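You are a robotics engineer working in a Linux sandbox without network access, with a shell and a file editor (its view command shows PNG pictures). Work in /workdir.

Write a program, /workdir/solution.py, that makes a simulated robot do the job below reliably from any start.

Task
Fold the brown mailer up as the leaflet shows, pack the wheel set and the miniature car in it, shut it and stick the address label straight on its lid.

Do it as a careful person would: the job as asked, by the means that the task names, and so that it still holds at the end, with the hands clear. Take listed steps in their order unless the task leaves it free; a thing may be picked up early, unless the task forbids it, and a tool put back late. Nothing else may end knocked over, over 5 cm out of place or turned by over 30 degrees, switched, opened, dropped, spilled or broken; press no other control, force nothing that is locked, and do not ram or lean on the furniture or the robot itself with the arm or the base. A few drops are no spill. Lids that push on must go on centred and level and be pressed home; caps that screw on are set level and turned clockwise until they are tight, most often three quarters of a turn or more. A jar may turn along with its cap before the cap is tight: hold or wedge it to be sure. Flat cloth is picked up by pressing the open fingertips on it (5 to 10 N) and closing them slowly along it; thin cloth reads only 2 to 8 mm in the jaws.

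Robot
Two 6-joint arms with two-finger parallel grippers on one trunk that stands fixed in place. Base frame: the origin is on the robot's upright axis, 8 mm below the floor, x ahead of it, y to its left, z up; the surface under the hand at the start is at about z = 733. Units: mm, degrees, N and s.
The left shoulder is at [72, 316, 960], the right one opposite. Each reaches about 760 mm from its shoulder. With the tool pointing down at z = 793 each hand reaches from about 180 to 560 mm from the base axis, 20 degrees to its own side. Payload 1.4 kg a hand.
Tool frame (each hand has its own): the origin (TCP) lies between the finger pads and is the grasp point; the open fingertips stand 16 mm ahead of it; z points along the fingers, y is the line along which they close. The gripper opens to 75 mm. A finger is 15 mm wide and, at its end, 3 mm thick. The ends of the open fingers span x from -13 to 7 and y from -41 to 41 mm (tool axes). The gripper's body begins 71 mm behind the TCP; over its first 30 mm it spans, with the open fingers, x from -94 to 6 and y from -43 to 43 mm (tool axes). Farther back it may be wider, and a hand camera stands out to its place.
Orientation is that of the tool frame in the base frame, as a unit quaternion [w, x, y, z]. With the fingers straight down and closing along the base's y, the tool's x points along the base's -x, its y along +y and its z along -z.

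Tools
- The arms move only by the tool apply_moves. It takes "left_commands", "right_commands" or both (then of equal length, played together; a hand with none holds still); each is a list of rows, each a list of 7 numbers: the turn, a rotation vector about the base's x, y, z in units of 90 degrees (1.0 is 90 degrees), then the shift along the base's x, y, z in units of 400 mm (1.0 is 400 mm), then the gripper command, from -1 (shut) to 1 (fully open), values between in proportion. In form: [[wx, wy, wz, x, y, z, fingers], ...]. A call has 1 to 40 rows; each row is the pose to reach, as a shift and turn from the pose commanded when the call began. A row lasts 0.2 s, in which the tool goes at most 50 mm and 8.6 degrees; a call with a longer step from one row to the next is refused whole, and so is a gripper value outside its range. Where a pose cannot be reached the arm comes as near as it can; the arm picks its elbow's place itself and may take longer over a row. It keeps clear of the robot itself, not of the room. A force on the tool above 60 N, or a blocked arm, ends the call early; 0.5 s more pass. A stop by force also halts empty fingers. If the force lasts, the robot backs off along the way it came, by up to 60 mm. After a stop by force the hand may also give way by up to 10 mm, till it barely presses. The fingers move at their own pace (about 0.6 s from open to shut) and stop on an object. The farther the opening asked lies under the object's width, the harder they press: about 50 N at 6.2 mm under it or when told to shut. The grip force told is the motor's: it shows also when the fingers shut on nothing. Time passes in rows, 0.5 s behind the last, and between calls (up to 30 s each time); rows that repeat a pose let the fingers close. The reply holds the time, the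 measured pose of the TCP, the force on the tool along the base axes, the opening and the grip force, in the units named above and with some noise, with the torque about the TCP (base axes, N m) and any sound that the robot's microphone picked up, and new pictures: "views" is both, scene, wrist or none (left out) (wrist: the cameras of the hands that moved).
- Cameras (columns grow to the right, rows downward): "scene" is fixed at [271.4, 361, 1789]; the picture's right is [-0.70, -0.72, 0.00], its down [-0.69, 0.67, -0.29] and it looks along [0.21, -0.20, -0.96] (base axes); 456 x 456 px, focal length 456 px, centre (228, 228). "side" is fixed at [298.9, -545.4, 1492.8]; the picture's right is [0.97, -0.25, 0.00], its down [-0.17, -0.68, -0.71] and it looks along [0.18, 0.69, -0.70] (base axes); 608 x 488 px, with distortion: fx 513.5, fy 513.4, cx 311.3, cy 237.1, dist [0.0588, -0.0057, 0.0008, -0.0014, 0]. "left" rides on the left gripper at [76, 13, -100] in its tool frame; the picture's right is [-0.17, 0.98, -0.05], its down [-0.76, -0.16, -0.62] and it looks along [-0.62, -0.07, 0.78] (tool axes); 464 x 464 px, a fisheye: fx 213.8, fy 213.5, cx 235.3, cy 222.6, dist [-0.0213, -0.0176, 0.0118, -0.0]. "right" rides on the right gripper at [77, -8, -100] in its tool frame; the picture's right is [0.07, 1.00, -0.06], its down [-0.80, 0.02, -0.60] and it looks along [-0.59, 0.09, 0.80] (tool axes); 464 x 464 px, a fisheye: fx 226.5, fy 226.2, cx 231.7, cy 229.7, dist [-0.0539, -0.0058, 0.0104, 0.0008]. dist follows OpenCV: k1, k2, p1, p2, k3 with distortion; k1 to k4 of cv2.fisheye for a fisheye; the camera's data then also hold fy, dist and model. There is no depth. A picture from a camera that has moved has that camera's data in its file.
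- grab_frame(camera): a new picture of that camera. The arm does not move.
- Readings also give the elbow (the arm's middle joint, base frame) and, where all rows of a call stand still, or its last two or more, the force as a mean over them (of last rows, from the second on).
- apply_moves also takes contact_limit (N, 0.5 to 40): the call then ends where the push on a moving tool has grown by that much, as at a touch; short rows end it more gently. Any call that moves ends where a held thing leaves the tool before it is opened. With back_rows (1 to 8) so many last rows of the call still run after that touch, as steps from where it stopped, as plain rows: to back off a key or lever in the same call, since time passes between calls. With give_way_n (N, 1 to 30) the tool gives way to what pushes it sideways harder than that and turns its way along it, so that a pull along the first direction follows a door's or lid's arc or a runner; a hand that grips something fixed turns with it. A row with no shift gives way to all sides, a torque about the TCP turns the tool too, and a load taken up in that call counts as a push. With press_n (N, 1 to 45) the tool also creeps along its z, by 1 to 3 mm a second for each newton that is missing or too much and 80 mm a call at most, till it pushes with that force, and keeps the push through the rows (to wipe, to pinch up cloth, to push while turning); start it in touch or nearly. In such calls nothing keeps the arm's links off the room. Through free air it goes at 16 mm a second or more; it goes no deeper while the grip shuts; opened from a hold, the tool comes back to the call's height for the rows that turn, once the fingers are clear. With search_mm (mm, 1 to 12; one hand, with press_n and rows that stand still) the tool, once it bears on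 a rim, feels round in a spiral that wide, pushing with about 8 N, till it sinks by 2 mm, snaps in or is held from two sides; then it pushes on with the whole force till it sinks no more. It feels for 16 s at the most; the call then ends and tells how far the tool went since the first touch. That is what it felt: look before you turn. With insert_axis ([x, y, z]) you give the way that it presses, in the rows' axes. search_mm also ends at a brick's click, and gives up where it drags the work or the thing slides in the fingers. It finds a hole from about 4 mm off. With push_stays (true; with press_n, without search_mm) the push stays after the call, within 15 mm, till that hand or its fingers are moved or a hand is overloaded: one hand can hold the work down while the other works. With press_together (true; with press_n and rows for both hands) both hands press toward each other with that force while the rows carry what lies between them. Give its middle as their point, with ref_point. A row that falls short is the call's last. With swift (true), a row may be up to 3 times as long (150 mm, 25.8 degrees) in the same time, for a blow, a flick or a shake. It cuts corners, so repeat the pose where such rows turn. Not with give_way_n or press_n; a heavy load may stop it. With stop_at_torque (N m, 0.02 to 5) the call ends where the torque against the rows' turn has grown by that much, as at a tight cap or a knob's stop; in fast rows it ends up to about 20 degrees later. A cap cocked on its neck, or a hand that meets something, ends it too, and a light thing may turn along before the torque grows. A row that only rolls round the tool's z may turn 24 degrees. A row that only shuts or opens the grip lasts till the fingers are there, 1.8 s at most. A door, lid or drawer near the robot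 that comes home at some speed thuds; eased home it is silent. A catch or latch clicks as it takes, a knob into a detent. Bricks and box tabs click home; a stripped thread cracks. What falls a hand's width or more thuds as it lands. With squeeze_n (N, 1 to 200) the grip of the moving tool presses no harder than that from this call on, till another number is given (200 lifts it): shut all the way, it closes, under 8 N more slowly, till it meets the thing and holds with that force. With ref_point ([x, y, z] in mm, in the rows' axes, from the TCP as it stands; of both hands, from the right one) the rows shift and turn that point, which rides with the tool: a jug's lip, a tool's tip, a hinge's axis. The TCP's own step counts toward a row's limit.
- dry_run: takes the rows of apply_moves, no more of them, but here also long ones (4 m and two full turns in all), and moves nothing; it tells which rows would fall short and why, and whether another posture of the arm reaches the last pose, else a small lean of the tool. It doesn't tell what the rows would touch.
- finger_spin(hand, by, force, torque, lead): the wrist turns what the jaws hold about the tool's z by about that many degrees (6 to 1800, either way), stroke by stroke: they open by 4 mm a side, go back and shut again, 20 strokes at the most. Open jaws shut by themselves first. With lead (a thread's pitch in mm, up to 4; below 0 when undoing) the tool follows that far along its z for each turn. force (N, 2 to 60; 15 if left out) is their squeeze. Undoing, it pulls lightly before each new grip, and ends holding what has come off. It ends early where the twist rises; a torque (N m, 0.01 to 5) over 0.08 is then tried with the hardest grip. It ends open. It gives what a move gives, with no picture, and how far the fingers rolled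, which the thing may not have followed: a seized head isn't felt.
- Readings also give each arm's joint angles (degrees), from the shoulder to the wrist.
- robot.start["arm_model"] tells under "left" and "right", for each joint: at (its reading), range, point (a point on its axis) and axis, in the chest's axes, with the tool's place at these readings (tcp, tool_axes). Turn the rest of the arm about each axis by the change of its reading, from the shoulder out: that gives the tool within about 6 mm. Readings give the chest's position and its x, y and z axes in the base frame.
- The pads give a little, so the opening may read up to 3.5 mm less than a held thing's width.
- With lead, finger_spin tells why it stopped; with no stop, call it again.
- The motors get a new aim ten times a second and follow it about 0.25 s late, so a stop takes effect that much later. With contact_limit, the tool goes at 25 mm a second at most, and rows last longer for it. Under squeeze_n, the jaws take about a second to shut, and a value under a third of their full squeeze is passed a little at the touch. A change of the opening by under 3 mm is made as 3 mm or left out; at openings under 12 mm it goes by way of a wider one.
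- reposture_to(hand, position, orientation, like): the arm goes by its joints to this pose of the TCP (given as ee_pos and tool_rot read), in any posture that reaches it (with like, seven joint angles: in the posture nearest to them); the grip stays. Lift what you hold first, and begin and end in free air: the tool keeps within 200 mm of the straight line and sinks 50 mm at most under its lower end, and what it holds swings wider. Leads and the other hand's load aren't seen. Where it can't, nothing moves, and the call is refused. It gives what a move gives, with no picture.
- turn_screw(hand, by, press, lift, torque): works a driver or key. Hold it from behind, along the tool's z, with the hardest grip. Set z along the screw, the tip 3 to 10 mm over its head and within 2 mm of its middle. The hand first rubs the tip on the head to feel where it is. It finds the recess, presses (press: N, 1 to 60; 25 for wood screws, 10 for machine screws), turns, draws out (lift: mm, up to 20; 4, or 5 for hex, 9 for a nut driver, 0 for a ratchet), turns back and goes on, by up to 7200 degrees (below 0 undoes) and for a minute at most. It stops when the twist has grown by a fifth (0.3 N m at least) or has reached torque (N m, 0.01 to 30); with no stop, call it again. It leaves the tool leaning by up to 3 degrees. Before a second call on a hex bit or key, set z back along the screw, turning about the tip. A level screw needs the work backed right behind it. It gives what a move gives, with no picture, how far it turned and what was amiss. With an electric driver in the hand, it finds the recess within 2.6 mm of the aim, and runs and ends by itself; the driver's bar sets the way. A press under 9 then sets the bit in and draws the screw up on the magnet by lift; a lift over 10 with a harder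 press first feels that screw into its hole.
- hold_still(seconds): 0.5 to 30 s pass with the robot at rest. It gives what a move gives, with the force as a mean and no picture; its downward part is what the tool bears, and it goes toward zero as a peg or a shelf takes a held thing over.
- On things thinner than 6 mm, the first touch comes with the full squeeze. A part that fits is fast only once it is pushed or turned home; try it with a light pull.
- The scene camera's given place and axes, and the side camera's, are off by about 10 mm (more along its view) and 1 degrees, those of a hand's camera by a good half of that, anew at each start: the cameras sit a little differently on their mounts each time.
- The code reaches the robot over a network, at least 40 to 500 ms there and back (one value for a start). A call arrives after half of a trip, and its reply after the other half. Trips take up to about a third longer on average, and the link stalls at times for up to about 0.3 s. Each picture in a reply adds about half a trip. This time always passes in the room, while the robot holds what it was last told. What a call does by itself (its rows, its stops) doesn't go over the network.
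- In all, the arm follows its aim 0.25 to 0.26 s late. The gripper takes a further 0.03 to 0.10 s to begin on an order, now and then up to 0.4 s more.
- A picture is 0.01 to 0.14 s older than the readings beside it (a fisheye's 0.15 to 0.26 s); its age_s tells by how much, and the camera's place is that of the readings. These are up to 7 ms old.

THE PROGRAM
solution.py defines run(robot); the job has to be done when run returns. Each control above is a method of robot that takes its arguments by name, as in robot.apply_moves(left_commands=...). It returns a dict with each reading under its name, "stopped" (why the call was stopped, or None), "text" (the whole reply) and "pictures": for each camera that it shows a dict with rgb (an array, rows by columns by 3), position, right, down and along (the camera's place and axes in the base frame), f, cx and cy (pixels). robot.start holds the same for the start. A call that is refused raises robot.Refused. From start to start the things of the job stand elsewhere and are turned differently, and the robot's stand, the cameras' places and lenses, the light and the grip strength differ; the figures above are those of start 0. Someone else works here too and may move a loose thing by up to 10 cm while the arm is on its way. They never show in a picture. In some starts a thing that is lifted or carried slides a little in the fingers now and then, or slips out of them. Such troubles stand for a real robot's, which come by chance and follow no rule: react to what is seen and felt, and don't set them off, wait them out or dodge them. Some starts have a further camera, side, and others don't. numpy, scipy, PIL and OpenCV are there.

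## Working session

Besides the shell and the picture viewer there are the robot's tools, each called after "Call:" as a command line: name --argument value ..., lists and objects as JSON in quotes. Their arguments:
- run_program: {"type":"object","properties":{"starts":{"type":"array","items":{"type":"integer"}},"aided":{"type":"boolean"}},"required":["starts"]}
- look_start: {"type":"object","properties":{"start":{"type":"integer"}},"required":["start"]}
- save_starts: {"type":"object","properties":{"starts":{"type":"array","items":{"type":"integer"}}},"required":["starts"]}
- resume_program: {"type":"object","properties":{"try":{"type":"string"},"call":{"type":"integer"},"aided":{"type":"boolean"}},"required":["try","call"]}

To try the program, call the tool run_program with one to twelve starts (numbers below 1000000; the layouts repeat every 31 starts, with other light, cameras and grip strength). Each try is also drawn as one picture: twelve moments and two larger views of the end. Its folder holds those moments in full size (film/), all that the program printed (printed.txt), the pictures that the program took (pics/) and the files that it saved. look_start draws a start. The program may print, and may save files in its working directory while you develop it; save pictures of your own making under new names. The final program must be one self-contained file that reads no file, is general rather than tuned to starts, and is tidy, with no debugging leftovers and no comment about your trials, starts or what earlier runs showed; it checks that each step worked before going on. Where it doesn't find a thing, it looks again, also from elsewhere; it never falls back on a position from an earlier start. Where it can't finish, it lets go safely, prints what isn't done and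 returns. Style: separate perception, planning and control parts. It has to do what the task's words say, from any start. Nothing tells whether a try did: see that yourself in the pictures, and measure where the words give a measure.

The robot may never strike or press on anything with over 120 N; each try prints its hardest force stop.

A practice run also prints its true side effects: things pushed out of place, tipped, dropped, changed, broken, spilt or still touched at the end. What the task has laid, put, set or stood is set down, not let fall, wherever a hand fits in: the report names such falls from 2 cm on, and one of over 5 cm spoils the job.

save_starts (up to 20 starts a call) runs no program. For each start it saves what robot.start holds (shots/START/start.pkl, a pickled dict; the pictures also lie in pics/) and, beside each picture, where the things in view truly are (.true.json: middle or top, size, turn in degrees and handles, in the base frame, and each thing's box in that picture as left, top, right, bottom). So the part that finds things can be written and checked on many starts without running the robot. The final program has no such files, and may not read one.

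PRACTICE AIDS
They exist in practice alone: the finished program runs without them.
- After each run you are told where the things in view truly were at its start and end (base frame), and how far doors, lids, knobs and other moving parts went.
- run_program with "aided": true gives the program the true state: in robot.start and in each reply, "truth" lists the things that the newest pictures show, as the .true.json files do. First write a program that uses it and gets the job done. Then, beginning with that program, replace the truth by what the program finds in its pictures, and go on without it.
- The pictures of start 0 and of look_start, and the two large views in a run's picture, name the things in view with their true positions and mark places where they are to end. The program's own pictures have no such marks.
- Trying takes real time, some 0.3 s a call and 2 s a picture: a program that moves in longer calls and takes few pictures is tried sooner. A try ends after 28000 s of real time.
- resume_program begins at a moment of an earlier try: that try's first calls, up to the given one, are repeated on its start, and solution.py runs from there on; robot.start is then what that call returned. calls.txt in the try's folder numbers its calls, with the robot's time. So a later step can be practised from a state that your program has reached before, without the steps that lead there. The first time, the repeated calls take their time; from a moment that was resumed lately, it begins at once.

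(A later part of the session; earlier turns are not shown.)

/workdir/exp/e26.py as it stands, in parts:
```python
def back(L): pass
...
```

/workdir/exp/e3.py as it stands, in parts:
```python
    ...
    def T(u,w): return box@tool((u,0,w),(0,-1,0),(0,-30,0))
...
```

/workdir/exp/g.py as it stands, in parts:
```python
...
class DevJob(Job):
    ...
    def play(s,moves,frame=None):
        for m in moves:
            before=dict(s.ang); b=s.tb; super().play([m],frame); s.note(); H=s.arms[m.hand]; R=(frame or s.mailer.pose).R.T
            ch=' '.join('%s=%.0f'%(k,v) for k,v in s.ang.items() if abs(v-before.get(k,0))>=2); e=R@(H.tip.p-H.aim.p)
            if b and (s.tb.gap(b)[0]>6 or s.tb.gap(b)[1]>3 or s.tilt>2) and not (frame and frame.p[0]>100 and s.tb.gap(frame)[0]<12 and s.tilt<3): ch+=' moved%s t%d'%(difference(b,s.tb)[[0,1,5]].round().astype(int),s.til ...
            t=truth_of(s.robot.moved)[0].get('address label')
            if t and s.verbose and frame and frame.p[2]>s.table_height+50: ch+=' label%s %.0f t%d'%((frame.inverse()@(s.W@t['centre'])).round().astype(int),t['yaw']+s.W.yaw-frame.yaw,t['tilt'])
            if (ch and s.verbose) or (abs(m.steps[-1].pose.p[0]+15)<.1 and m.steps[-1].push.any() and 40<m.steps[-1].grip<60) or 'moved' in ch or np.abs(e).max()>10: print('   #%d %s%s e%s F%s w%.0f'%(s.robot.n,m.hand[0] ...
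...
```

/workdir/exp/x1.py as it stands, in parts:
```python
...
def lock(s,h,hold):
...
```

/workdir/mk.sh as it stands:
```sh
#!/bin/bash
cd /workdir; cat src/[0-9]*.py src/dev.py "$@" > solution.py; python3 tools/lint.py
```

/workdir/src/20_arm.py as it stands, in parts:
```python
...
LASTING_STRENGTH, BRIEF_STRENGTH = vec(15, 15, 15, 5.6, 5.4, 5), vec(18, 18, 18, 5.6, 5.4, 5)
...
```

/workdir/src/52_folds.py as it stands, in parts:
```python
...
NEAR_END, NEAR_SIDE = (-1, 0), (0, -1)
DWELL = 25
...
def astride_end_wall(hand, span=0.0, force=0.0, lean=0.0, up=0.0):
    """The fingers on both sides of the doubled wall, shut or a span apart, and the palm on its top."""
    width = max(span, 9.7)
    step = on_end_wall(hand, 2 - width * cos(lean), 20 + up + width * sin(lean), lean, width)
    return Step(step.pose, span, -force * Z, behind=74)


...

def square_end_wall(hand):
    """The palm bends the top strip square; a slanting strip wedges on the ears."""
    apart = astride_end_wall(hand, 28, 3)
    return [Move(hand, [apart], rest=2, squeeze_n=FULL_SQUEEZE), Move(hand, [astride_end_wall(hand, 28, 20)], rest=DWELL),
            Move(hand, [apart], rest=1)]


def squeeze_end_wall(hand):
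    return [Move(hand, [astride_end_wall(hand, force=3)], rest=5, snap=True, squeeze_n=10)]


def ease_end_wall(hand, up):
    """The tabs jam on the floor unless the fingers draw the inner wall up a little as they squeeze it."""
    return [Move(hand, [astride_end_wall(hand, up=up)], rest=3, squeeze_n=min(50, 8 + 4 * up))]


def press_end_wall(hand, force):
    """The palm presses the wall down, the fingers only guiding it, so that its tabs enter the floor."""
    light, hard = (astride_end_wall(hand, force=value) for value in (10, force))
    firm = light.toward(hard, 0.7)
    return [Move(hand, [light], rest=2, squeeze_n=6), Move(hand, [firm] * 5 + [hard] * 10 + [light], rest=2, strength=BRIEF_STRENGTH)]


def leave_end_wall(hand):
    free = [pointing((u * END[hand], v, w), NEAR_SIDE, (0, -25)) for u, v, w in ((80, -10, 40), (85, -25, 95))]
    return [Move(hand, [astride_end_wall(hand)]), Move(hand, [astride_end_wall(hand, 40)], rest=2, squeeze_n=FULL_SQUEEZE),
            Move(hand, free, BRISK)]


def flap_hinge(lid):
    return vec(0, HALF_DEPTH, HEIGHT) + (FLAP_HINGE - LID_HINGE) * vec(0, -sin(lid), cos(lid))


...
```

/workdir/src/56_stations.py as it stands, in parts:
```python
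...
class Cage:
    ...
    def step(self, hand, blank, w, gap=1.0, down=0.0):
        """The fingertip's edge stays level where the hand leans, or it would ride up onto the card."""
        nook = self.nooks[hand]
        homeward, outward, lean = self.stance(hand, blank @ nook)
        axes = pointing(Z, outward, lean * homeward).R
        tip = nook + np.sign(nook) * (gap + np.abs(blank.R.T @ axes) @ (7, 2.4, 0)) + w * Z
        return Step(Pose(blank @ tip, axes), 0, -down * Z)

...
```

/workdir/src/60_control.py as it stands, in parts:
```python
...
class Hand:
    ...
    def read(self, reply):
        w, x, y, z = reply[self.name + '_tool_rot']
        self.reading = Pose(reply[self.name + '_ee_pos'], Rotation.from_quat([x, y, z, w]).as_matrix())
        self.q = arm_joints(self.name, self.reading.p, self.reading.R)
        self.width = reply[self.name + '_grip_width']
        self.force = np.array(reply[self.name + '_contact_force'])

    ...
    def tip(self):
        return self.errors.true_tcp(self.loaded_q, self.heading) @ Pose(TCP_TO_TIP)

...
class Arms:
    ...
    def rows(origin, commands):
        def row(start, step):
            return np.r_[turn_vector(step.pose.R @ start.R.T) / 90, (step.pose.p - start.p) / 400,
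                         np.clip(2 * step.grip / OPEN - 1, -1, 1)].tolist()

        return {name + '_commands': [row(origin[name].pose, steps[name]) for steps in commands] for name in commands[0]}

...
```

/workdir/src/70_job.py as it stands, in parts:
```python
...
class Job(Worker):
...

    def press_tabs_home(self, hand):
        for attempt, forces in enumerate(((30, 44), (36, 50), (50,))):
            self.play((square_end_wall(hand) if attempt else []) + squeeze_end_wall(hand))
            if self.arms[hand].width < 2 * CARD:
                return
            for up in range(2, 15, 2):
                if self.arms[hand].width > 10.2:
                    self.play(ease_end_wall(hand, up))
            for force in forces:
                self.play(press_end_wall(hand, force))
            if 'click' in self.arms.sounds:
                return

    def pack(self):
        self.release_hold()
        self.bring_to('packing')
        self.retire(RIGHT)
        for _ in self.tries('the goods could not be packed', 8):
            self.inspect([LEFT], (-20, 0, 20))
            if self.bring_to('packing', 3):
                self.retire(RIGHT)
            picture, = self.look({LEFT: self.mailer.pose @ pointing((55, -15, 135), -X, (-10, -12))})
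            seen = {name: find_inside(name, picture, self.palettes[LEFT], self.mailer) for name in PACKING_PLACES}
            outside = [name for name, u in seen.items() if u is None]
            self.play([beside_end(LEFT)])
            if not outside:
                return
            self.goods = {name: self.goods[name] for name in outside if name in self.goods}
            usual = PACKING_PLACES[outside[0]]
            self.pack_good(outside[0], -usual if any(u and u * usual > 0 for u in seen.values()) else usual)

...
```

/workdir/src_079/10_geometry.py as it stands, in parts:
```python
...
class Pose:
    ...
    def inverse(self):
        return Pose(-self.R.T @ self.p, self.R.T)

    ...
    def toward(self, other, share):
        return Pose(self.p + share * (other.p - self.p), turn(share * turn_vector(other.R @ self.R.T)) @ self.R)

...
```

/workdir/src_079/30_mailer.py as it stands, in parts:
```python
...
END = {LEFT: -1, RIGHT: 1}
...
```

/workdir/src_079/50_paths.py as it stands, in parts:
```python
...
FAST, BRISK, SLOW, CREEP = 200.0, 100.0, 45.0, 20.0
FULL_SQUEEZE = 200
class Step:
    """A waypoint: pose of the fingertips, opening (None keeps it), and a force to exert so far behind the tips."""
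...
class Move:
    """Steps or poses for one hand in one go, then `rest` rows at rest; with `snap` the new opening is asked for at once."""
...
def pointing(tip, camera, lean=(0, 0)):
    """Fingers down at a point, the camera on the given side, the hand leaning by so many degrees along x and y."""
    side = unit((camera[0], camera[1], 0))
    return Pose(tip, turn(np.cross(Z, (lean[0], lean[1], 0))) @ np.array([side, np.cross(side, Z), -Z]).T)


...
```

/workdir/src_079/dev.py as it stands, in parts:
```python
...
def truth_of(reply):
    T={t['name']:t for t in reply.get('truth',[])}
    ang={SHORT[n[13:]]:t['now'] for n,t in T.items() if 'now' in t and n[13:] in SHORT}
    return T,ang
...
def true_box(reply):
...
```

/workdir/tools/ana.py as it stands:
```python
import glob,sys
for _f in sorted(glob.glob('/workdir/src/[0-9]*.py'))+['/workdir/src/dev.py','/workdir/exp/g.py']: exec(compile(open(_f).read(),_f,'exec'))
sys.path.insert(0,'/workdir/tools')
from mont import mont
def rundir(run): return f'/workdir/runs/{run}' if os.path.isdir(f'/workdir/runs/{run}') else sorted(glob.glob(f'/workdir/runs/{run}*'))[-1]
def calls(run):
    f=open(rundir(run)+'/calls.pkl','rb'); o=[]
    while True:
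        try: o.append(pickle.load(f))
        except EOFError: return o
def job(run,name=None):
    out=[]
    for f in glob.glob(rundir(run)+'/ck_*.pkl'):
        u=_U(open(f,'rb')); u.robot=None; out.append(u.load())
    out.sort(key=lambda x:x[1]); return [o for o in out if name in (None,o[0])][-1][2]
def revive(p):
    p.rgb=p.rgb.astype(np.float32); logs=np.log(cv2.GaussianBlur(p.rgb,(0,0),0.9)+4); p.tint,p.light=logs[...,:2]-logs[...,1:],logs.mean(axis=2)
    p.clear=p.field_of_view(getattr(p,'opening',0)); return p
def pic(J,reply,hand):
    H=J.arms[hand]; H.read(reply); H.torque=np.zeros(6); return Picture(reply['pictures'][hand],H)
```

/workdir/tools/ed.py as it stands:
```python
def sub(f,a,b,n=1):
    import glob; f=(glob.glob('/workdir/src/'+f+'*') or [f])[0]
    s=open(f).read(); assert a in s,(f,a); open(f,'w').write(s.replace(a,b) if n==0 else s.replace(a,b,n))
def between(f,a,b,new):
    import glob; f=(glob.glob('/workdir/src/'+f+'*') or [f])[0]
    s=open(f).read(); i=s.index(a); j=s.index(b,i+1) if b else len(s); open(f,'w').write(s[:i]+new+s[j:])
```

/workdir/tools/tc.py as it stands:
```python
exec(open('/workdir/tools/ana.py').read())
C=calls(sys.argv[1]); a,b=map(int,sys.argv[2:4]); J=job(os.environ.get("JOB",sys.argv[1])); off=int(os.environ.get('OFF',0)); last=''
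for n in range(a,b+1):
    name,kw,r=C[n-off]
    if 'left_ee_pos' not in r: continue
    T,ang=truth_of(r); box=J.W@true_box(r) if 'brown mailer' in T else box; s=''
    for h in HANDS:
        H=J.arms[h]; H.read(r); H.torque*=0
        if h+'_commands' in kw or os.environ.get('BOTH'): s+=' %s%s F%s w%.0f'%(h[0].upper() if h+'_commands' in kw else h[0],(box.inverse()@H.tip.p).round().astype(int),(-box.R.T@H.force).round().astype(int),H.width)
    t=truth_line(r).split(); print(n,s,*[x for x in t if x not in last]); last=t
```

```bash
cd /workdir && python3 tools/tc.py 086_start67 186 303 | cut -c1-150
```

```text
186  L[-109   95   17] F[ 0  5 -1] w0 box [437, 3, 722] -90 t0 B=79 lbe=-19 lI=16 rbe=-19 rfe=-12
187  L[-91  15  15] F[ 1 -2  2] w0 -89 lbe=87 lfe=-12
188  L[-46  48  25] F[ 1  2 -1] w0 -90 B=72 F=85 lbe=165
189  L[-92  16  16] F[ 0  2 -2] w0 lbe=96 lfe=-12 lI=16
190  L[-93  14  80] F[0 2 1] w0
191  L[-123 -115   75] F[ 0 -1  0] w0 F=85
192  L[-108 -101   17] F[ 0 -1 -1] w0 lbe=96
193  L[-93 -26  13] F[2 2 0] w0 F=88 lfe=82
194  L[-51 -48  13] F[ 0 -3  0] w0 -89 B=72 F=76 lfe=172
195  L[-93 -19  15] F[ 0 -1  0] w0 lfe=101 lI=16
196  L[-94 -18  80] F[-1  2  2] w0
197  L[-157  -67  193] F[-1  1  0] w0 B=72
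198  L[-210    8  167] F[-1  2  0] w0 lI=16
199  L[-64  -1  88] F[ 0 -1  0] w52 lbe=96 lfe=101
200  L[-64  -3  59] F[ 0 -1 -7] w51
201  L[-64  -3  55] F[-1  1 -8] w33 F=83
202  L[-63  -3  50] F[-1  0 -8] w18 B=84 F=88 lbe=100 lfe=104
203  L[-61  -4  98] F[0 1 0] w19 F=86 lbe=96 lfe=101
204  L[-229  -41  150] F[ 0 -3 -1] w0 B=84 lI=16
205  R[151 -17   5] F[ 1  1 -4] w40
206  R[150 -16  94] F[ 0 -1  2] w40
207  R[ 46 -18  85] F[ 0 -2 -1] w0 flap=-17 lbe=96 lfe=101
208  R[ 46 -17  13] F[1 0 0] w0
209  R[ 50 -26  -3] F[ -1   0 -22] w0
210  L[-198  -58  186] F[ 0 -1  1] w0
211  L[-232  -10   44] F[0 1 0] w0 lI=16
212  L[-73  28  48] F[3 1 0] w54 -90 lbe=97 lO=91 lT=24 lI=75
213  L[-73  28  20] F[ 1  1 -4] w27 2, lbe=90 lfe=90 lO=90 lT=25 lI=132
214  L[-84  29  18] F[-2  0 -2] w9 lT=59 lI=121
215  L[-84  27  17] F[-2 -2 -4] w9
216  L[-84  27  16] F[ 0  1 -7] w9 lT=61 lI=119
217  L[-84  27  16] F[ 0  1 -9] w9
218  L[-84  27  16] F[ 0  1 -7] w9 lI=118
219  L[-74  24  18] F[1 2 0] w28 3, lbe=89 lfe=89 lO=89 lT=51 lI=109
220  L[-75  21  11] F[ -1   1 -20] w28 lO=88 lT=66 lI=96
221  L[-76  25  16] F[ 2  3 -5] w28 lO=89 lT=65
222  L[-85  25  16] F[ 0  1 -4] w9 F=85 lbe=90 lfe=90 lO=90 lT=64 lI=115
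223  L[-84  24  15] F[ 0  0 -9] w9
224  L[-84  24  15] F[ -1   0 -11] w9 lT=65
225  L[-84  24  15] F[  0   0 -10] w9
226  L[-84  24  15] F[ -1   3 -10] w9
227  L[-74  24  17] F[ 0  0 -2] w28 lbe=89 lfe=89 lO=89 lT=55 lI=106
228  L[-76  21  10] F[ -2   0 -19] w27 lT=75 lI=87
229  L[-76  25  15] F[ 0  0 -4] w28 lI=88
230  L[-85  25  16] F[ 0  0 -2] w9 lbe=90 lfe=90 lO=90 lT=69 lI=111
231  L[-84  24  14] F[ 0  1 -6] w9
232  L[-84  24  14] F[ -1   0 -11] w9 lT=70 lI=110
233  L[-85  26  17] F[1 3 0] w9
234  L[-69  29  22] F[ 1  0 -1] w40 lbe=89 lfe=89 lO=88 lT=54 lI=95
235  L[-83 -27  95] F[-3 -2  0] w40 lbe=88 lO=52 lT=43 lI=73
236  L[-194  -71  194] F[1 0 0] w0
237  L[-249    3  166] F[-2  2  0] w0
238  L[-194  -60  187] F[ 0 -2  0] w0
239  L[-148   29   57] F[ 0  1 -2] w74 lO=52 lT=43 lI=73
240  L[-68  21  45] F[  4   4 -10] w38 [454, -9, -97 B=89 F=84 lbe=112 lfe=101 lO=91 lT=-3 lI=126
241  L[-77  23  46] F[0 0 0] w28 R[ 45 -20   6] F[0 0 0] w0 [455, -10, -96 B=88 F=85 lbe=93 lfe=91 lO=88 lT=30 lI=114 rbe=-19
242  L[-74  23  47] F[1 1 0] w28 R[ 45 -21   5] F[ 0 -1 -2] w0 -11, B=87 lO=90 lI=111
243  L[-70  23  49] F[0 0 1] w53 -97 lfe=90 lO=82 lT=28 lI=96
244  L[-70  23 248] F[1 1 2] w53 [454, -96 flap=-17 rbe=-19
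245  R[ 44 -21   5] F[ 0 -1 -2] w0
246  R[ 33 -22   9] F[ 0  0 -3] w25 [457, -16, B=86 lbe=93
247  R[ 41 -29 245] F[-2  1  3] w25 [455, -17, F=83 lO=51 lT=20 lI=73
248  L[-489 -264  249] F[-2  1  1] w0 B=86 rbe=-19
249 
250  R[ 504 -163  246] F[2 2 2] w0
251 
252  L[-492 -263  249] F[-1  1  1] w0
253  L[-201 -108  193] F[0 1 0] w0 B=86 F=83 flap=-17 lbe=93 lfe=90 lO=51 lT=20 lI=73
254  L[-264  -39  166] F[-2  2  0] w0
255  R[ 46 -15  87] F[-2  4  0] w0 rbe=-19 rfe=-12
256  R[ 47 -15  13] F[ 0  2 -2] w0 lbe=93
257  R[ 51 -25  -4] F[ -1   0 -22] w0
258  L[-188  -68  186] F[ 0 -1  0] w0
259  L[-148   31   57] F[ 0  0 -3] w74 lO=51 lT=20 lI=73
260  L[-76  17  18] F[ 0  2 -3] w28 [459, -19, -99 B=87 F=85 lbe=89 lfe=89 lO=89 lT=48 lI=114
261  L[-85  18  17] F[-1  0 -3] w9 lbe=90 lfe=90 lO=90 lT=60 lI=120
262  L[-84  16  14] F[-1 -1 -8] w9 lI=119
263  L[-84  16  14] F[ -2   0 -12] w9 lT=63 lI=117
264  L[-84  16  14] F[ -1  -1 -12] w9 lI=116
265  L[-84  16  13] F[ -2  -2 -10] w9 lT=76 lI=105
266  L[-78  14  15] F[ 1  1 -4] w28 lbe=89 lfe=89 lO=89 lT=64 lI=102
267  L[-77  10   7] F[  0   0 -21] w28 lT=86 lI=79
268  L[-77  15  13] F[ 1  2 -6] w28 lI=80
269  L[-82  15  14] F[ 0  1 -6] w17 B=86 lbe=90 lO=90 lT=73 lI=99
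270  L[-84  15  16] F[-1  0  0] w9 lfe=90 lT=69 lI=111
271  L[-84  14  13] F[-1  1 -9] w9
272  L[-84  14  13] F[  0   1 -14] w9 lT=70 lI=110
273  L[-84  14  13] F[  0   1 -14] w9
274  L[-85  14  13] F[  1   1 -13] w9
275  L[-75  14  15] F[ 2  2 -2] w28 lbe=89 lfe=89 lO=89 lT=66 lI=97
276  L[-76  11   7] F[ -2   0 -20] w27 lT=85 lI=77
277  L[-76  15  13] F[ 1  3 -3] w28 lI=78
278  L[-82  15  14] F[ 0  1 -6] w17 lbe=90 lfe=90 lO=90 lT=73 lI=100
279  L[-85  16  16] F[-1 -1  3] w9 lT=69 lI=111
280  L[-85  14  13] F[ 0  1 -9] w9
281  L[-84  14  13] F[  0   1 -14] w9 lT=70 lI=110
282  L[-85  16  16] F[-1  0 -4] w9
283  L[-69  22  20] F[ 2  1 -1] w40 lbe=89 lfe=89 lO=87 lT=60 lI=90
284  L[-81 -35  94] F[-2 -3  1] w40 lfe=88 lO=52 lT=47 lI=69
285  L[-184  -92  193] F[1 0 1] w0 lbe=89
286  L[-249  -26  164] F[-2  2  0] w0
287  L[-184  -72  186] F[ 2 -2  1] w0
288  L[-151   28   56] F[ 0  2 -2] w74 lO=52 lT=47 lI=69
289  L[-67  20  45] F[  6   5 -10] w39 [470, -29, -107 B=85 F=90 lbe=104 lfe=116 lO=91 lT=-3 lI=124
290  L[-77  21  46] F[1 0 0] w26 R[ 45 -19   6] F[-1  0  0] w0 [471, -30, -106 F=86 lbe=92 lfe=92 lO=88 lT=35 lI=111
291  L[-75  20  47] F[2 0 2] w26 R[ 45 -20   5] F[-2  1 -4] w0 -31, -107 lO=90 lI=109
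292  L[-71  21  47] F[0 1 0] w51 lbe=89 lfe=90 lO=82 lT=31 lI=95
293  L[-70  21 247] F[2 1 2] w51 -30, -106 flap=-17 lfe=89
294  R[ 45 -20   5] F[-1  0 -2] w0
295  R[ 33 -22   9] F[ 0  0 -3] w25 [473, -34, lbe=89
296  R[ 42 -27 246] F[-2  1  1] w25 [472, -35, lO=52 lT=22 lI=74
297  L[-449 -366  249] F[-2  0  2] w0 B=85 rbe=-19
298 
299  R[511 -93 247] F[0 0 1] w0
300 
301  L[-451 -366  250] F[0 1 1] w0
302  L[-181 -124  193] F[-1  0  0] w0 B=85 F=86 flap=-17 lbe=89 lfe=89 lO=52 lT=22 lI=74
303  L[-256  -65  167] F[-2  1  0] w0
```

```bash
cd /workdir && cat tools/ana.py; for s in 65 67 68 71 72; do echo == $s; grep -n "hardest press\|click" runs/086_start$s/out.txt | cut -c1-140; done; python3 - <<'E'
exec(open('/workdir/tools/ana.py').read())
C=calls('086_start67')
for n in (216,218,226): print(C[n][2]['text'][-700:]); print({k:v for k,v in C[n][1].items() if 'commands' not in k})
E
```

```text
import glob,sys
for _f in sorted(glob.glob('/workdir/src/[0-9]*.py'))+['/workdir/src/dev.py','/workdir/exp/g.py']: exec(compile(open(_f).read(),_f,'exec'))
sys.path.insert(0,'/workdir/tools')
from mont import mont
def rundir(run): return f'/workdir/runs/{run}' if os.path.isdir(f'/workdir/runs/{run}') else sorted(glob.glob(f'/workdir/runs/{run}*'))[-1]
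def calls(run):
    f=open(rundir(run)+'/calls.pkl','rb'); o=[]
    while True:
        try: o.append(pickle.load(f))
        except EOFError: return o
def job(run,name=None):
    out=[]
    for f in glob.glob(rundir(run)+'/ck_*.pkl'):
        u=_U(open(f,'rb')); u.robot=None; out.append(u.load())
    out.sort(key=lambda x:x[1]); return [o for o in out if name in (None,o[0])][-1][2]
def revive(p):
    p.rgb=p.rgb.astype(np.float32); logs=np.log(cv2.GaussianBlur(p.rgb,(0,0),0.9)+4); p.tint,p.light=logs[...,:2]-logs[...,1:],logs.mean(axis=2)
    p.clear=p.field_of_view(getattr(p,'opening',0)); return p
def pic(J,reply,hand):
    H=J.arms[hand]; H.read(reply); H.torque=np.zeros(6); return Picture(reply['pictures'][hand],H)
== 65
12:#201 heard: click, click
15:#250 heard: click, click
== 67
== 68
14:#210 heard: click, click
17:#257 heard: click, click
== 71
13:#236 heard: click, click
16:#286 heard: click, click
== 72
16:#231 heard: click, click
22:#298 heard: click, click
0.45, 7.98]
left_torque: [0.08, -0.03, -0.05]
left_grip_width: 8.6
left_grasp_force: 19.0
left_joint angles: [36.0, 37.9, 0.0, 125.1, -27.2, 115.0, 23.8]
left_elbow: [208.0, 193.1, 1167.8]
right_ee_pos: [400.5, -37.6, 743.5]
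right_tool_rot: [0.218, 0.022, 0.956, 0.197]
right_contact_force: [-1.0, -0.9, 21.7]
right_mean force: [-0.29, -0.89, 22.55]
right_torque: [-0.03, 0.04, -0.01]
right_grip_width: 0.0
right_grasp_force: 40.0
right_joint angles: [32.3, 37.9, 0.0, 121.4, -13.2, 85.2, 36.4]
right_elbow: [213.9, -203.1, 1168.0]
left joints allow a turn about the tool's z of: [150.0, -90.0]
chest position: [-0.4, 0.1, 960.1]
chest axes: [[1.0, 0.0, 0.0005], [0.0, 1.0, 0.0], [-0.0005, 0.0, 1.0]]
{}
 -0.55, 7.48]
left_torque: [0.0, -0.03, -0.04]
left_grip_width: 8.6
left_grasp_force: 19.0
left_joint angles: [35.9, 37.9, 0.0, 125.1, -27.3, 114.9, 23.8]
left_elbow: [208.0, 193.1, 1167.8]
right_ee_pos: [400.5, -37.6, 743.5]
right_tool_rot: [0.218, 0.022, 0.955, 0.197]
right_contact_force: [-0.8, -0.1, 22.3]
right_mean force: [-0.27, -1.01, 22.52]
right_torque: [-0.03, 0.02, 0.01]
right_grip_width: 0.0
right_grasp_force: 40.2
right_joint angles: [32.3, 37.9, 0.0, 121.4, -13.2, 85.2, 36.4]
right_elbow: [213.9, -203.1, 1168.0]
left joints allow a turn about the tool's z of: [150.0, -90.0]
chest position: [-0.4, 0.1, 960.1]
chest axes: [[1.0, 0.0, 0.0005], [0.0, 1.0, 0.0], [-0.0005, 0.0, 1.0]]
{}
, 10.21]
left_torque: [0.01, 0.09, 0.03]
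left_grip_width: 8.6
left_grasp_force: 28.6
left_joint angles: [36.0, 37.8, 0.0, 125.0, -25.9, 114.6, 24.2]
left_elbow: [207.0, 193.0, 1169.0]
right_ee_pos: [400.4, -37.3, 743.5]
right_tool_rot: [0.217, 0.022, 0.955, 0.199]
right_contact_force: [-0.2, -1.1, 22.1]
right_mean force: [-0.2, -1.08, 22.53]
right_torque: [-0.01, 0.08, 0.03]
right_grip_width: 0.0
right_grasp_force: 39.7
right_joint angles: [32.3, 37.9, 0.0, 121.4, -13.3, 85.1, 36.4]
right_elbow: [213.9, -203.1, 1168.0]
left joints allow a turn about the tool's z of: [150.0, -90.0]
chest position: [-0.4, 0.1, 960.1]
chest axes: [[1.0, 0.0, 0.0005], [0.0, 1.0, 0.0001], [-0.0005, -0.0001, 1.0]]
{}
```

```bash
cd /workdir && cat > tools/lock.py <<'E'
exec(open('/workdir/tools/ana.py').read())
for run in sys.argv[1:]:
  for d in sorted(glob.glob('/workdir/runs/'+run+'*')):
    name=os.path.basename(d)
    try: C=calls(name); J=job(name)
    except Exception as e: continue
    print('==',name); ang={}
    for n in range(1,len(C)):
        nm,kw,r=C[n]; before=dict(ang); ang.update(truth_of(r)[1])
        if nm!='apply_moves' or C[n-1][1].get('squeeze_n')!=6: 
            if 'click' in r['text']: print('   click at',n)
            continue
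        h='left' if 'left_commands' in kw else 'right'; s=h[0]; rows=np.array(kw[h+'_commands'])
        H=J.arms[h]; H.read(C[n-1][2]); H.torque*=0; box=J.W@true_box(r)
        k=np.argmax(np.linalg.norm(rows[:,3:6],axis=1)); tip=box.inverse()@H.tip
        print(n,s,'lead',(box.R.T@rows[k,3:6]*400).round().astype(int),'tip',tip.p.round(1),'w%.1f'%H.width,'g%.0f>%.0f'%(C[n-1][2][h+'_grasp_force'],r[h+'_grasp_force']),'T%.0f>%.0f I%.0f>%.0f'%(before[s+'T'],ang[s+'T'],before[s+'I'],ang[s+'I']),'O%.1f B%.0f F%.0f'%(ang[s+'O'],ang['B'],ang['F']),'CLICK' if 'click' in r['text'] else '',re.findall(r'hardest press[^\n]*',r['text']) or '')
E
python3 tools/lock.py 079 08
```

```text
== 079_start31
226 l lead [-47 -79 -52] tip [-85.1  28.8  19.5] w9.0 g6>8 T60>71 I120>109 O89.9 B84 F87  
228 l lead [ -83 -138  -71] tip [-86.   29.4  17.2] w9.0 g8>9 T71>83 I109>97 O89.6 B87 F87 CLICK 
282 r lead [ 67 -66 -71] tip [83.4 24.1 15.8] w9.0 g22>23 T76>78 I104>102 O89.9 B88 F90  
284 r lead [ 99 -97 -92] tip [83.9 24.6 15.3] w9.0 g22>22 T78>80 I102>100 O89.7 B89 F90 CLICK 
== 079_start33
218 l lead [-47 -76 -49] tip [-84.9  29.2  18.5] w9.0 g7>8 T60>69 I120>111 O90.0 B83 F84  
220 l lead [ -82 -132  -66] tip [-85.2  29.1  16.1] w9.0 g8>8 T69>83 I111>97 O89.6 B85 F85 CLICK 
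   click at 274
275 r lead [ 71 -77 -83] tip [84.3 26.5 14.6] w9.2 g6>6 T81>90 I100>90 O89.6 B89 F90  
== 079_start44
== 079_start47
223 l lead [-36 -94 -56] tip [-86.   29.5  16.1] w8.8 g9>9 T60>67 I120>113 O90.0 B84 F86  
225 l lead [ -63 -164  -75] tip [-86.3  29.6  15.1] w9.0 g9>6 T67>83 I113>97 O89.6 B87 F87 CLICK 
   click at 269
270 r lead [ 63 -83 -71] tip [84.8 26.8 15.9] w9.4 g8>8 T81>90 I100>91 O89.6 B89 F88  
== 080_start47
== 082_start47
== 083_start47
== 085_start47
== 086_start63
== 086_start65
201 l lead [-51 -86 -59] tip [-86.3  27.8  16.6] w9.2 g10>5 T76>90 I104>90 O89.6 B88 F87 CLICK 
203 l lead [ -89 -151  -79] tip [-87.1  28.3  13.7] w9.5 g5>5 T90>90 I90>90 O89.6 B88 F87  
248 r lead [ 53 -86 -60] tip [85.7 26.8 15.5] w8.9 g20>20 T70>73 I110>107 O89.9 B88 F88  
250 r lead [  94 -151  -81] tip [85.7 27.3 15. ] w8.9 g19>20 T73>82 I107>98 O89.7 B89 F88 CLICK 
== 086_start67
216 l lead [-49 -80 -58] tip [-83.8  27.2  16.6] w8.6 g20>19 T59>61 I121>119 O90.4 B84 F86  
218 l lead [ -87 -140  -80] tip [-83.8  27.3  16.3] w8.6 g19>19 T61>61 I119>118 O90.3 B84 F86  
224 l lead [ -65 -105  -69] tip [-84.4  23.8  14.7] w8.6 g29>29 T64>65 I115>115 O90.2 B84 F85  
226 l lead [ -97 -156  -84] tip [-84.4  23.9  14.7] w8.6 g29>29 T65>65 I115>115 O90.2 B84 F85  
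232 l lead [ -96 -156  -84] tip [-84.1  24.   14.4] w8.6 g26>26 T69>70 I111>110 O89.9 B84 F85  
263 l lead [-40 -95 -67] tip [-84.5  16.2  14.4] w9.0 g8>8 T60>63 I119>117 O90.3 B87 F85  
265 l lead [ -71 -165  -92] tip [-84.5  16.2  14.1] w9.0 g8>9 T63>76 I116>105 O89.8 B87 F85  
272 l lead [ -53 -125  -80] tip [-84.4  14.2  12.7] w8.8 g27>26 T69>70 I111>110 O90.0 B86 F85  
274 l lead [ -71 -166  -92] tip [-84.3  14.1  12.6] w8.8 g27>27 T70>70 I110>110 O89.9 B86 F85  
281 l lead [ -70 -166  -92] tip [-84.6  13.7  13. ] w8.8 g32>32 T69>70 I111>110 O90.0 B86 F85  
== 086_start68
208 l lead [-47 -87 -53] tip [-87.   29.7  19.1] w8.8 g8>10 T60>71 I120>109 O89.9 B88 F86  
210 l lead [ -82 -151  -71] tip [-85.2  29.2  17.9] w9.1 g10>10 T71>82 I109>98 O89.7 B88 F88 CLICK 
254 r lead [ 54 -84 -56] tip [85.5 26.1 19.4] w8.8 g28>28 T72>72 I108>108 O89.9 B89 F89  
256 r lead [  95 -146  -76] tip [85.4 26.2 19.2] w8.8 g28>28 T72>74 I108>106 O89.8 B89 F89  
   click at 257
262 r lead [  72 -110  -67] tip [85.3 21.5 15.4] w9.1 g23>23 T91>91 I89>89 O89.9 B89 F89  
264 r lead [  99 -152  -77] tip [85.  21.2 15.3] w9.1 g22>22 T91>91 I89>89 O90.0 B89 F89  
== 086_start71
227 l lead [-51 -79 -51] tip [-85.9  29.2  17.6] w8.4 g34>34 T58>60 I121>120 O90.4 B88 F85  
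229 l lead [ -89 -137  -68] tip [-85.9  29.6  17.6] w8.4 g34>34 T60>61 I120>119 O90.4 B88 F85  
236 l lead [ -67 -103  -61] tip [-85.9  26.5  15.8] w9.1 g8>8 T70>86 I110>94 O89.6 B88 F88 CLICK 
238 l lead [-103 -158  -72] tip [-86.5  26.8  13.9] w9.2 g9>9 T86>90 I94>90 O89.6 B88 F88  
284 r lead [ 54 -77 -52] tip [83.5 28.3 19.7] w9.0 g7>7 T60>69 I120>111 O90.0 B88 F88  
286 r lead [  95 -135  -70] tip [83.9 28.6 17. ] w9.1 g8>9 T69>82 I111>98 O89.6 B88 F88 CLICK 
== 086_start72
218 l lead [-51 -84 -59] tip [-85.1  29.4  18.2] w8.6 g20>20 T59>61 I120>118 O90.3 B84 F86  
220 l lead [ -89 -147  -80] tip [-85.   29.6  17.8] w8.6 g20>20 T61>65 I118>114 O90.1 B84 F86  
227 l lead [ -67 -111  -70] tip [-85.1  25.8  15.7] w8.6 g33>33 T69>71 I111>109 O89.9 B84 F86  
229 l lead [ -94 -156  -82] tip [-85.1  25.9  15.5] w8.6 g33>33 T71>74 I109>106 O89.8 B84 F86  
   click at 231
235 l lead [ -94 -155  -83] tip [-85.8  25.7  14. ] w9.4 g8>8 T90>90 I90>90 O89.6 B88 F88  
286 r lead [ 52 -86 -61] tip [81.7 27.7 17.1] w14.8 g8>5 T73>72 I101>101 O89.4 B88 F88  
288 r lead [  93 -150  -83] tip [82.1 28.1 14.5] w15.2 g4>4 T72>72 I101>101 O89.4 B88 F88  
295 r lead [  69 -113  -73] tip [85.  25.6 13.7] w8.6 g32>32 T71>73 I109>107 O89.9 B88 F88  
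297 r lead [  97 -158  -86] tip [84.8 25.8 13.7] w8.6 g31>32 T73>78 I107>102 O89.7 B88 F88  
   click at 298
303 r lead [  97 -158  -86] tip [85.1 24.8 12. ] w9.0 g24>24 T90>90 I90>90 O89.6 B89 F88  
```

```bash
cd /workdir && cat > tools/gr.py <<'E'
exec(open('/workdir/tools/ana.py').read())
for a in sys.argv[1:]:
    run,lo,hi=a.split(':'); C=calls(run); off=int(os.environ.get('OFF',0)); out=[]; ang={}
    for n in range(int(lo),int(hi)+1):
        nm,kw,r=C[n-off]; ang.update(truth_of(r)[1])
        if nm!='apply_moves': continue
        h='left' if 'left_commands' in kw else 'right'; rows=np.array(kw[h+'_commands'])
        out.append('%d[%dr ask%.0f%s w%.1f g%.0f T%.0f%s]'%(n,len(rows),(rows[-1,6]+1)*37.5,' sq%d'%kw['squeeze_n'] if 'squeeze_n' in kw else '',r[h+'_grip_width'],r[h+'_grasp_force'],ang.get(h[0]+'T',0),' CLICK' if 'click' in r['text'] else ''))
    print(run,*out)
E
python3 tools/gr.py 086_start67:213:233 086_start67:260:282 086_start71:222:238 086_start71:279:287 086_start68:205:211 086_start68:251:264 086_start72:214:235 086_start72:276:303 086_start65:197:204 086_start65:244:251 079_start31:222:228
```

```text
086_start67 213[12r ask28 w27.3 g2 T25] 214[7r ask0 sq10 w8.6 g19 T59] 215[4r ask0 sq6 w8.6 g20 T59] 216[24r ask0 w8.6 g19 T61] 217[3r ask0 sq6 w8.6 g19 T61] 218[30r ask0 w8.6 g19 T61] 219[4r ask28 sq200 w28.3 g0 T51] 220[29r ask28 w28.1 g0 T66] 221[5r ask28 w28.3 g1 T65] 222[7r ask0 sq10 w8.6 g29 T64] 223[4r ask0 sq6 w8.6 g29 T64] 224[27r ask0 w8.6 g29 T65] 225[3r ask0 sq6 w8.6 g29 T65] 226[32r ask0 w8.6 g29 T65] 227[4r ask28 sq200 w27.5 g0 T55] 228[29r ask28 w27.3 g0 T75] 229[5r ask28 w27.5 g1 T75] 230[7r ask0 sq10 w8.6 g26 T69] 231[4r ask0 sq6 w8.6 g26 T69] 232[32r ask0 w8.6 g26 T70] 233[2r ask0 w8.6 g27 T70]
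086_start67 260[26r ask28 w27.7 g1 T48] 261[7r ask0 sq10 w9.0 g13 T60] 262[4r ask0 sq6 w9.0 g8 T60] 263[24r ask0 w9.0 g8 T63] 264[3r ask0 sq6 w9.0 g8 T63] 265[30r ask0 w9.2 g9 T76] 266[4r ask28 sq200 w27.5 g0 T64] 267[29r ask28 w27.5 g1 T86] 268[5r ask28 w27.5 g1 T86] 269[7r ask0 sq10 w16.6 g7 T73] 270[4r ask0 sq16 w8.8 g27 T69] 271[4r ask0 sq6 w8.8 g27 T69] 272[27r ask0 w8.8 g26 T70] 273[3r ask0 sq6 w8.8 g27 T70] 274[32r ask0 w8.8 g27 T70] 275[4r ask28 sq200 w27.5 g0 T66] 276[29r ask28 w27.3 g0 T85] 277[5r ask28 w27.7 g0 T85] 278[7r ask0 sq10 w16.6 g7 T73] 279[4r ask0 sq16 w8.8 g33 T69] 280[4r ask0 sq6 w8.8 g32 T69] 281[32r ask0 w8.6 g32 T70] 282[2r ask0 w8.6 g33 T70]
086_start71 222[12r ask28 w27.6 g1 T25] 223[7r ask0 sq10 w17.4 g7 T41] 224[4r ask0 sq16 w10.6 g15 T52] 225[4r ask0 sq24 w8.4 g34 T58] 226[4r ask0 sq6 w8.4 g34 T58] 227[24r ask0 w8.4 g34 T60] 228[3r ask0 sq6 w8.4 g34 T60] 229[30r ask0 w8.4 g34 T61] 230[4r ask28 sq200 w29.0 g1 T50] 231[29r ask28 w28.3 g0 T85] 232[5r ask28 w28.6 g0 T80] 233[7r ask0 sq10 w13.4 g7 T70] 234[4r ask0 sq16 w9.0 g14 T69] 235[4r ask0 sq6 w9.1 g8 T70] 236[27r ask0 w9.2 g8 T86 CLICK] 237[3r ask0 sq6 w9.2 g9 T86] 238[32r ask0 w9.2 g9 T90]
086_start71 279[12r ask28 w27.6 g1 T22] 280[7r ask0 sq10 w23.2 g7 T28] 281[4r ask0 sq16 w13.7 g11 T46] 282[4r ask0 sq24 w8.5 g23 T56] 283[4r ask0 sq6 w9.0 g7 T60] 284[24r ask0 w9.1 g7 T69] 285[3r ask0 sq6 w9.1 g8 T69] 286[30r ask0 w9.2 g9 T82 CLICK] 287[2r ask0 w9.2 g9 T82]
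086_start68 205[12r ask28 w27.3 g0 T25] 206[7r ask0 sq10 w8.8 g8 T59] 207[4r ask0 sq6 w8.8 g8 T60] 208[24r ask0 w9.1 g10 T71] 209[3r ask0 sq6 w9.1 g10 T71] 210[30r ask0 w9.4 g10 T82 CLICK] 211[2r ask0 w9.4 g10 T82]
086_start68 251[12r ask28 w27.6 g0 T98] 252[7r ask0 sq10 w10.1 g6 T69] 253[4r ask0 sq6 w8.8 g28 T72] 254[24r ask0 w8.8 g28 T72] 255[3r ask0 sq6 w8.8 g28 T72] 256[30r ask0 w8.8 g28 T74] 257[4r ask28 sq200 w28.3 g0 T81 CLICK] 258[29r ask28 w28.3 g0 T91] 259[5r ask28 w28.3 g0 T91] 260[7r ask0 sq10 w9.1 g23 T91] 261[4r ask0 sq6 w9.1 g23 T91] 262[27r ask0 w9.1 g23 T91] 263[3r ask0 sq6 w9.1 g22 T91] 264[32r ask0 w9.1 g22 T91]
086_start72 214[12r ask28 w27.7 g0 T36] 215[7r ask0 sq10 w14.4 g6 T47] 216[4r ask0 sq16 w8.6 g20 T56] 217[4r ask0 sq6 w8.6 g20 T59] 218[24r ask0 w8.6 g20 T61] 219[3r ask0 sq6 w8.6 g20 T61] 220[30r ask0 w8.6 g20 T65] 221[4r ask28 sq200 w28.5 g0 T57] 222[29r ask28 w28.5 g0 T91] 223[5r ask28 w28.5 g0 T90] 224[7r ask0 sq10 w17.2 g9 T76] 225[4r ask0 sq16 w8.6 g33 T69] 226[4r ask0 sq6 w8.6 g33 T69] 227[27r ask0 w8.6 g33 T71] 228[3r ask0 sq6 w8.6 g33 T71] 229[32r ask0 w8.6 g33 T74] 230[4r ask28 sq200 w27.7 g0 T77] 231[29r ask28 w27.7 g0 T91 CLICK] 232[5r ask28 w27.7 g0 T91] 233[7r ask0 sq10 w9.4 g9 T90] 234[4r ask0 sq6 w9.4 g8 T90] 235[32r ask0 w9.4 g8 T90]
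086_start72 276[12r ask28 w27.7 g0 T98] 277[7r ask0 sq10 w25.0 g7 T97] 278[4r ask0 sq16 w23.0 g12 T92] 279[4r ask0 sq24 w21.8 g22 T89] 280[4r ask0 sq32 w19.9 g28 T84] 281[4r ask0 sq40 w18.3 g34 T80] 282[4r ask0 sq48 w16.0 g51 T76] 283[4r ask0 sq50 w15.2 g46 T74] 284[4r ask0 sq50 w14.4 g42 T73] 285[4r ask0 sq6 w14.8 g8 T73] 286[24r ask0 w15.2 g5 T72] 287[3r ask0 sq6 w15.2 g4 T72] 288[30r ask0 w14.8 g4 T72] 289[4r ask28 sq200 w27.7 g0 T72] 290[29r ask28 w27.7 g0 T74] 291[5r ask28 w28.1 g1 T74] 292[7r ask0 sq10 w15.2 g9 T71] 293[4r ask0 sq16 w9.0 g32 T70] 294[4r ask0 sq6 w8.6 g32 T71] 295[27r ask0 w8.6 g32 T73] 296[3r ask0 sq6 w8.6 g31 T73] 297[32r ask0 w9.0 g32 T78] 298[4r ask28 sq200 w28.1 g1 T82 CLICK] 299[29r ask28 w28.1 g0 T91] 300[5r ask28 w28.1 g0 T91] 301[7r ask0 sq10 w9.0 g24 T90] 302[4r ask0 sq6 w9.0 g24 T90] 303[32r ask0 w9.0 g24 T90]
086_start65 197[12r ask28 w26.2 g8 T94] 198[7r ask0 sq10 w21.1 g7 T84] 199[4r ask0 sq16 w9.2 g13 T70] 200[4r ask0 sq6 w9.2 g10 T76] 201[24r ask0 w9.5 g5 T90 CLICK] 202[3r ask0 sq6 w9.5 g5 T90] 203[30r ask0 w9.5 g5 T90] 204[2r ask0 w9.5 g5 T90]
086_start65 244[12r ask28 w28.4 g0 T74] 245[7r ask0 sq10 w12.7 g7 T69] 246[4r ask0 sq16 w8.9 g20 T70] 247[4r ask0 sq6 w8.9 g20 T70] 248[24r ask0 w8.9 g20 T73] 249[3r ask0 sq6 w8.9 g19 T73] 250[30r ask0 w8.9 g20 T82 CLICK] 251[2r ask0 w8.9 g20 T82]
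079_start31 222[7r ask0 sq10 w20.8 g6 T34] 223[4r ask0 sq16 w10.9 g12 T52] 224[4r ask0 sq24 w8.6 g22 T58] 225[4r ask0 sq6 w9.0 g6 T60] 226[24r ask0 w9.0 g8 T71] 227[3r ask0 sq6 w9.0 g8 T71] 228[30r ask0 w9.3 g9 T83 CLICK]
```

```bash
cd /workdir
python3 - <<'E'
exec(open('/workdir/tools/ed.py').read())
sub('52_',"""    return Step(step.pose, span, -force * Z, behind=74)""","""    return Step(step.pose, max(span, 8.2), -force * Z, behind=74)""")
sub('52_','''The fingers on both sides of the doubled wall, shut or a span apart, and the palm on its top.''','''The fingers on both sides of the doubled wall, lightly against it or a span apart, and the palm on its top.''')
between('52_','def square_end_wall','def squeeze_end_wall','''def square_end_wall(hand, rest=DWELL):
    """The palm bends the top strip square; a slanting strip wedges on the ears."""
    apart = astride_end_wall(hand, 28, 3)
    return [Move(hand, [apart], rest=2, squeeze_n=FULL_SQUEEZE), Move(hand, [astride_end_wall(hand, 28, 26)], rest=rest),
            Move(hand, [apart], rest=1)]


''')
between('52_','def press_end_wall','def flap_hinge','''def press_end_wall(hand, force):
    """The palm presses the wall down, so that its tabs enter the floor; a tight grip would hold the inner wall back."""
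    light, hard = (astride_end_wall(hand, force=value) for value in (10, force))
    return [Move(hand, [light] * 3 + [light.toward(hard, 0.7)] * 5 + [hard] * 10 + [light], rest=2, strength=BRIEF_STRENGTH)]


def leave_end_wall(hand):
    free = [pointing((u * END[hand], v, w), NEAR_SIDE, (0, -25)) for u, v, w in ((80, -10, 40), (85, -25, 95))]
    return [Move(hand, [astride_end_wall(hand, 40)], rest=2), Move(hand, free, BRISK)]


''')
between('70_','    def press_tabs_home','    def pack(self)','''    def press_tabs_home(self, hand):
        for force in (42, 46, 50, 50):
            self.play(squeeze_end_wall(hand))
            for up in range(2, 15, 2):
                if self.arms[hand].width > 10.2:
                    self.play(ease_end_wall(hand, up))
            self.play(press_end_wall(hand, force))
            self.play(square_end_wall(hand))
            if 'click' in self.arms.sounds:
                return

''')
sub('52_','def square_end_wall(hand, rest=DWELL):','def square_end_wall(hand):')
sub('52_','28, 26)], rest=rest)','28, 26)], rest=DWELL)')
E
sed -i "s/^LAST=.*/LAST='roll_right_wall'/" exp/g.py; ./mk.sh exp/g.py
python3 - <<'E'
exec(open('/workdir/tools/ana.py').read())
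J=job('086_start72'); C=calls('086_start72')
for n in range(420,445):
    nm,kw,r=C[n]
    print(n,nm,[k for k in kw],r['text'][:330].replace('\n',' ') if nm=='dry_run' else (np.round(r['left_ee_pos']),np.round(r['right_ee_pos'])))
E
ls runs/086_start72 runs/086_start72/film
```

```text
420 apply_moves ['left_commands'] (array([238., 506., 982.]), array([430., -69., 917.]))
421 apply_moves ['right_commands', 'views'] (array([238., 506., 982.]), array([ 508., -359., 1015.]))
422 apply_moves ['right_commands', 'views'] (array([238., 506., 982.]), array([ 543., -348.,  920.]))
423 apply_moves ['right_commands'] (array([238., 506., 982.]), array([ 502., -320.,  854.]))
424 apply_moves ['right_commands'] (array([238., 506., 982.]), array([ 494., -316.,  819.]))
425 apply_moves ['right_commands'] (array([238., 506., 982.]), array([ 511., -325.,  803.]))
426 apply_moves ['right_commands', 'squeeze_n'] (array([238., 506., 982.]), array([ 509., -324.,  811.]))
427 apply_moves ['right_commands'] (array([238., 506., 982.]), array([ 502., -324.,  856.]))
428 apply_moves ['right_commands'] (array([238., 506., 982.]), array([ 505., -322.,  898.]))
429 apply_moves ['left_commands', 'views'] (array([361., 195., 948.]), array([ 505., -323.,  898.]))
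430 apply_moves ['right_commands'] (array([362., 196., 948.]), array([381., 105., 858.]))
431 dry_run ['left_commands'] left hand would fall short: row 1 (row 1: the arm would meet the other arm; short by 180.0 mm and 25.0 degrees; no clear posture reaches the last pose from here; it does with the tool turned by [-15.0, 0.0, -2.0] degrees about the base axes)
432 dry_run ['left_commands'] left hand would fall short: row 1 (row 1: the arm would meet the other arm; short by 199.0 mm and 45.0 degrees; no clear posture reaches the last pose from here; it does with the tool turned by [1.0, -15.0, 2.0] degrees about the base axes)
433 dry_run ['left_commands'] left hand would fall short: row 1 (row 1: the arm would meet the other arm; short by 144.0 mm and 50.0 degrees; another posture of the arm reaches the last pose)
434 dry_run ['left_commands'] left hand would fall short: row 1 (row 1: the arm would meet the other arm; short by 175.0 mm and 24.0 degrees; another posture of the arm reaches the last pose)
435 dry_run ['left_commands'] left hand would fall short: row 1 (row 1: the arm would meet the other arm; short by 194.0 mm and 45.0 degrees; no clear posture reaches the last pose from here; it does with the tool turned by [1.0, -15.0, 2.0] degrees about the base axes)
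436 dry_run ['left_commands'] left hand would fall short: row 1 (row 1: the arm would meet the other arm; short by 137.0 mm and 48.0 degrees; another posture of the arm reaches the last pose)
437 dry_run ['left_commands'] left hand would fall short: row 1 (row 1: the arm would meet the other arm; short by 175.0 mm and 21.0 degrees; another posture of the arm reaches the last pose)
438 dry_run ['left_commands'] left hand would fall short: row 1 (row 1: the arm would meet the other arm; short by 195.0 mm and 44.0 degrees; another posture of the arm reaches the last pose)
439 dry_run ['left_commands'] left hand would fall short: row 1 (row 1: the arm would meet the other arm; short by 137.0 mm and 46.0 degrees; another posture of the arm reaches the last pose)
440 apply_moves ['left_commands'] (array([234., 506., 980.]), array([381., 105., 857.]))
441 apply_moves ['right_commands', 'views'] (array([234., 506., 980.]), array([ 510., -365., 1016.]))
442 apply_moves ['right_commands', 'views'] (array([234., 506., 980.]), array([ 532., -460.,  918.]))
443 apply_moves ['right_commands', 'views'] (array([234., 506., 980.]), array([ 483., -401., 1014.]))
444 apply_moves ['right_commands', 'views'] (array([234., 506., 980.]), array([ 508., -459.,  941.]))
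runs/086_start72:
calls.pkl
calls.txt
ck_1055.90_449.9_-160.8.pkl
ck_1125.90_429.3_-69.2.pkl
ck_244.10_368.5_-507.8.pkl
ck_298.10_235.6_-146.5.pkl
ck_371.30_401.3_-53.8.pkl
ck_411.60_377.2_-216.2.pkl
ck_534.30_398.4_-141.4.pkl
ck_58.80_386.1_-356.1.pkl
ck_634.60_384.0_-41.7.pkl
ck_718.70_432.4_-222.3.pkl
ck_820.40_432.5_-170.6.pkl
ck_903.30_407.4_-505.4.pkl
film
film.png
fit_045.pkl
fit_049.pkl
fit_050.pkl
fit_051.pkl
fit_054.pkl
fit_090.pkl
fit_101.pkl
fit_103.pkl
fit_114.pkl
fit_119.pkl
fit_141.pkl
fit_158.pkl
fit_169.pkl
fit_174.pkl
fit_185.pkl
fit_199.pkl
fit_211.pkl
fit_239.pkl
fit_247.pkl
fit_258.pkl
fit_272.pkl
fit_273.pkl
fit_307.pkl
fit_311.pkl
fit_324.pkl
fit_337.pkl
fit_341.pkl
fit_360.pkl
fit_376.pkl
fit_392.pkl
fit_402.pkl
fit_419.pkl
fit_429.pkl
out.txt
pics
printed.txt
solution.py
survey.pkl

runs/086_start72/film:
00_0s.png
01_37s.png
02_85s.png
03_145s.png
04_208s.png
05_292s.png
06_404s.png
07_558s.png
08_732s.png
09_903s.png
10_1056s.png
11_1176s.png
```

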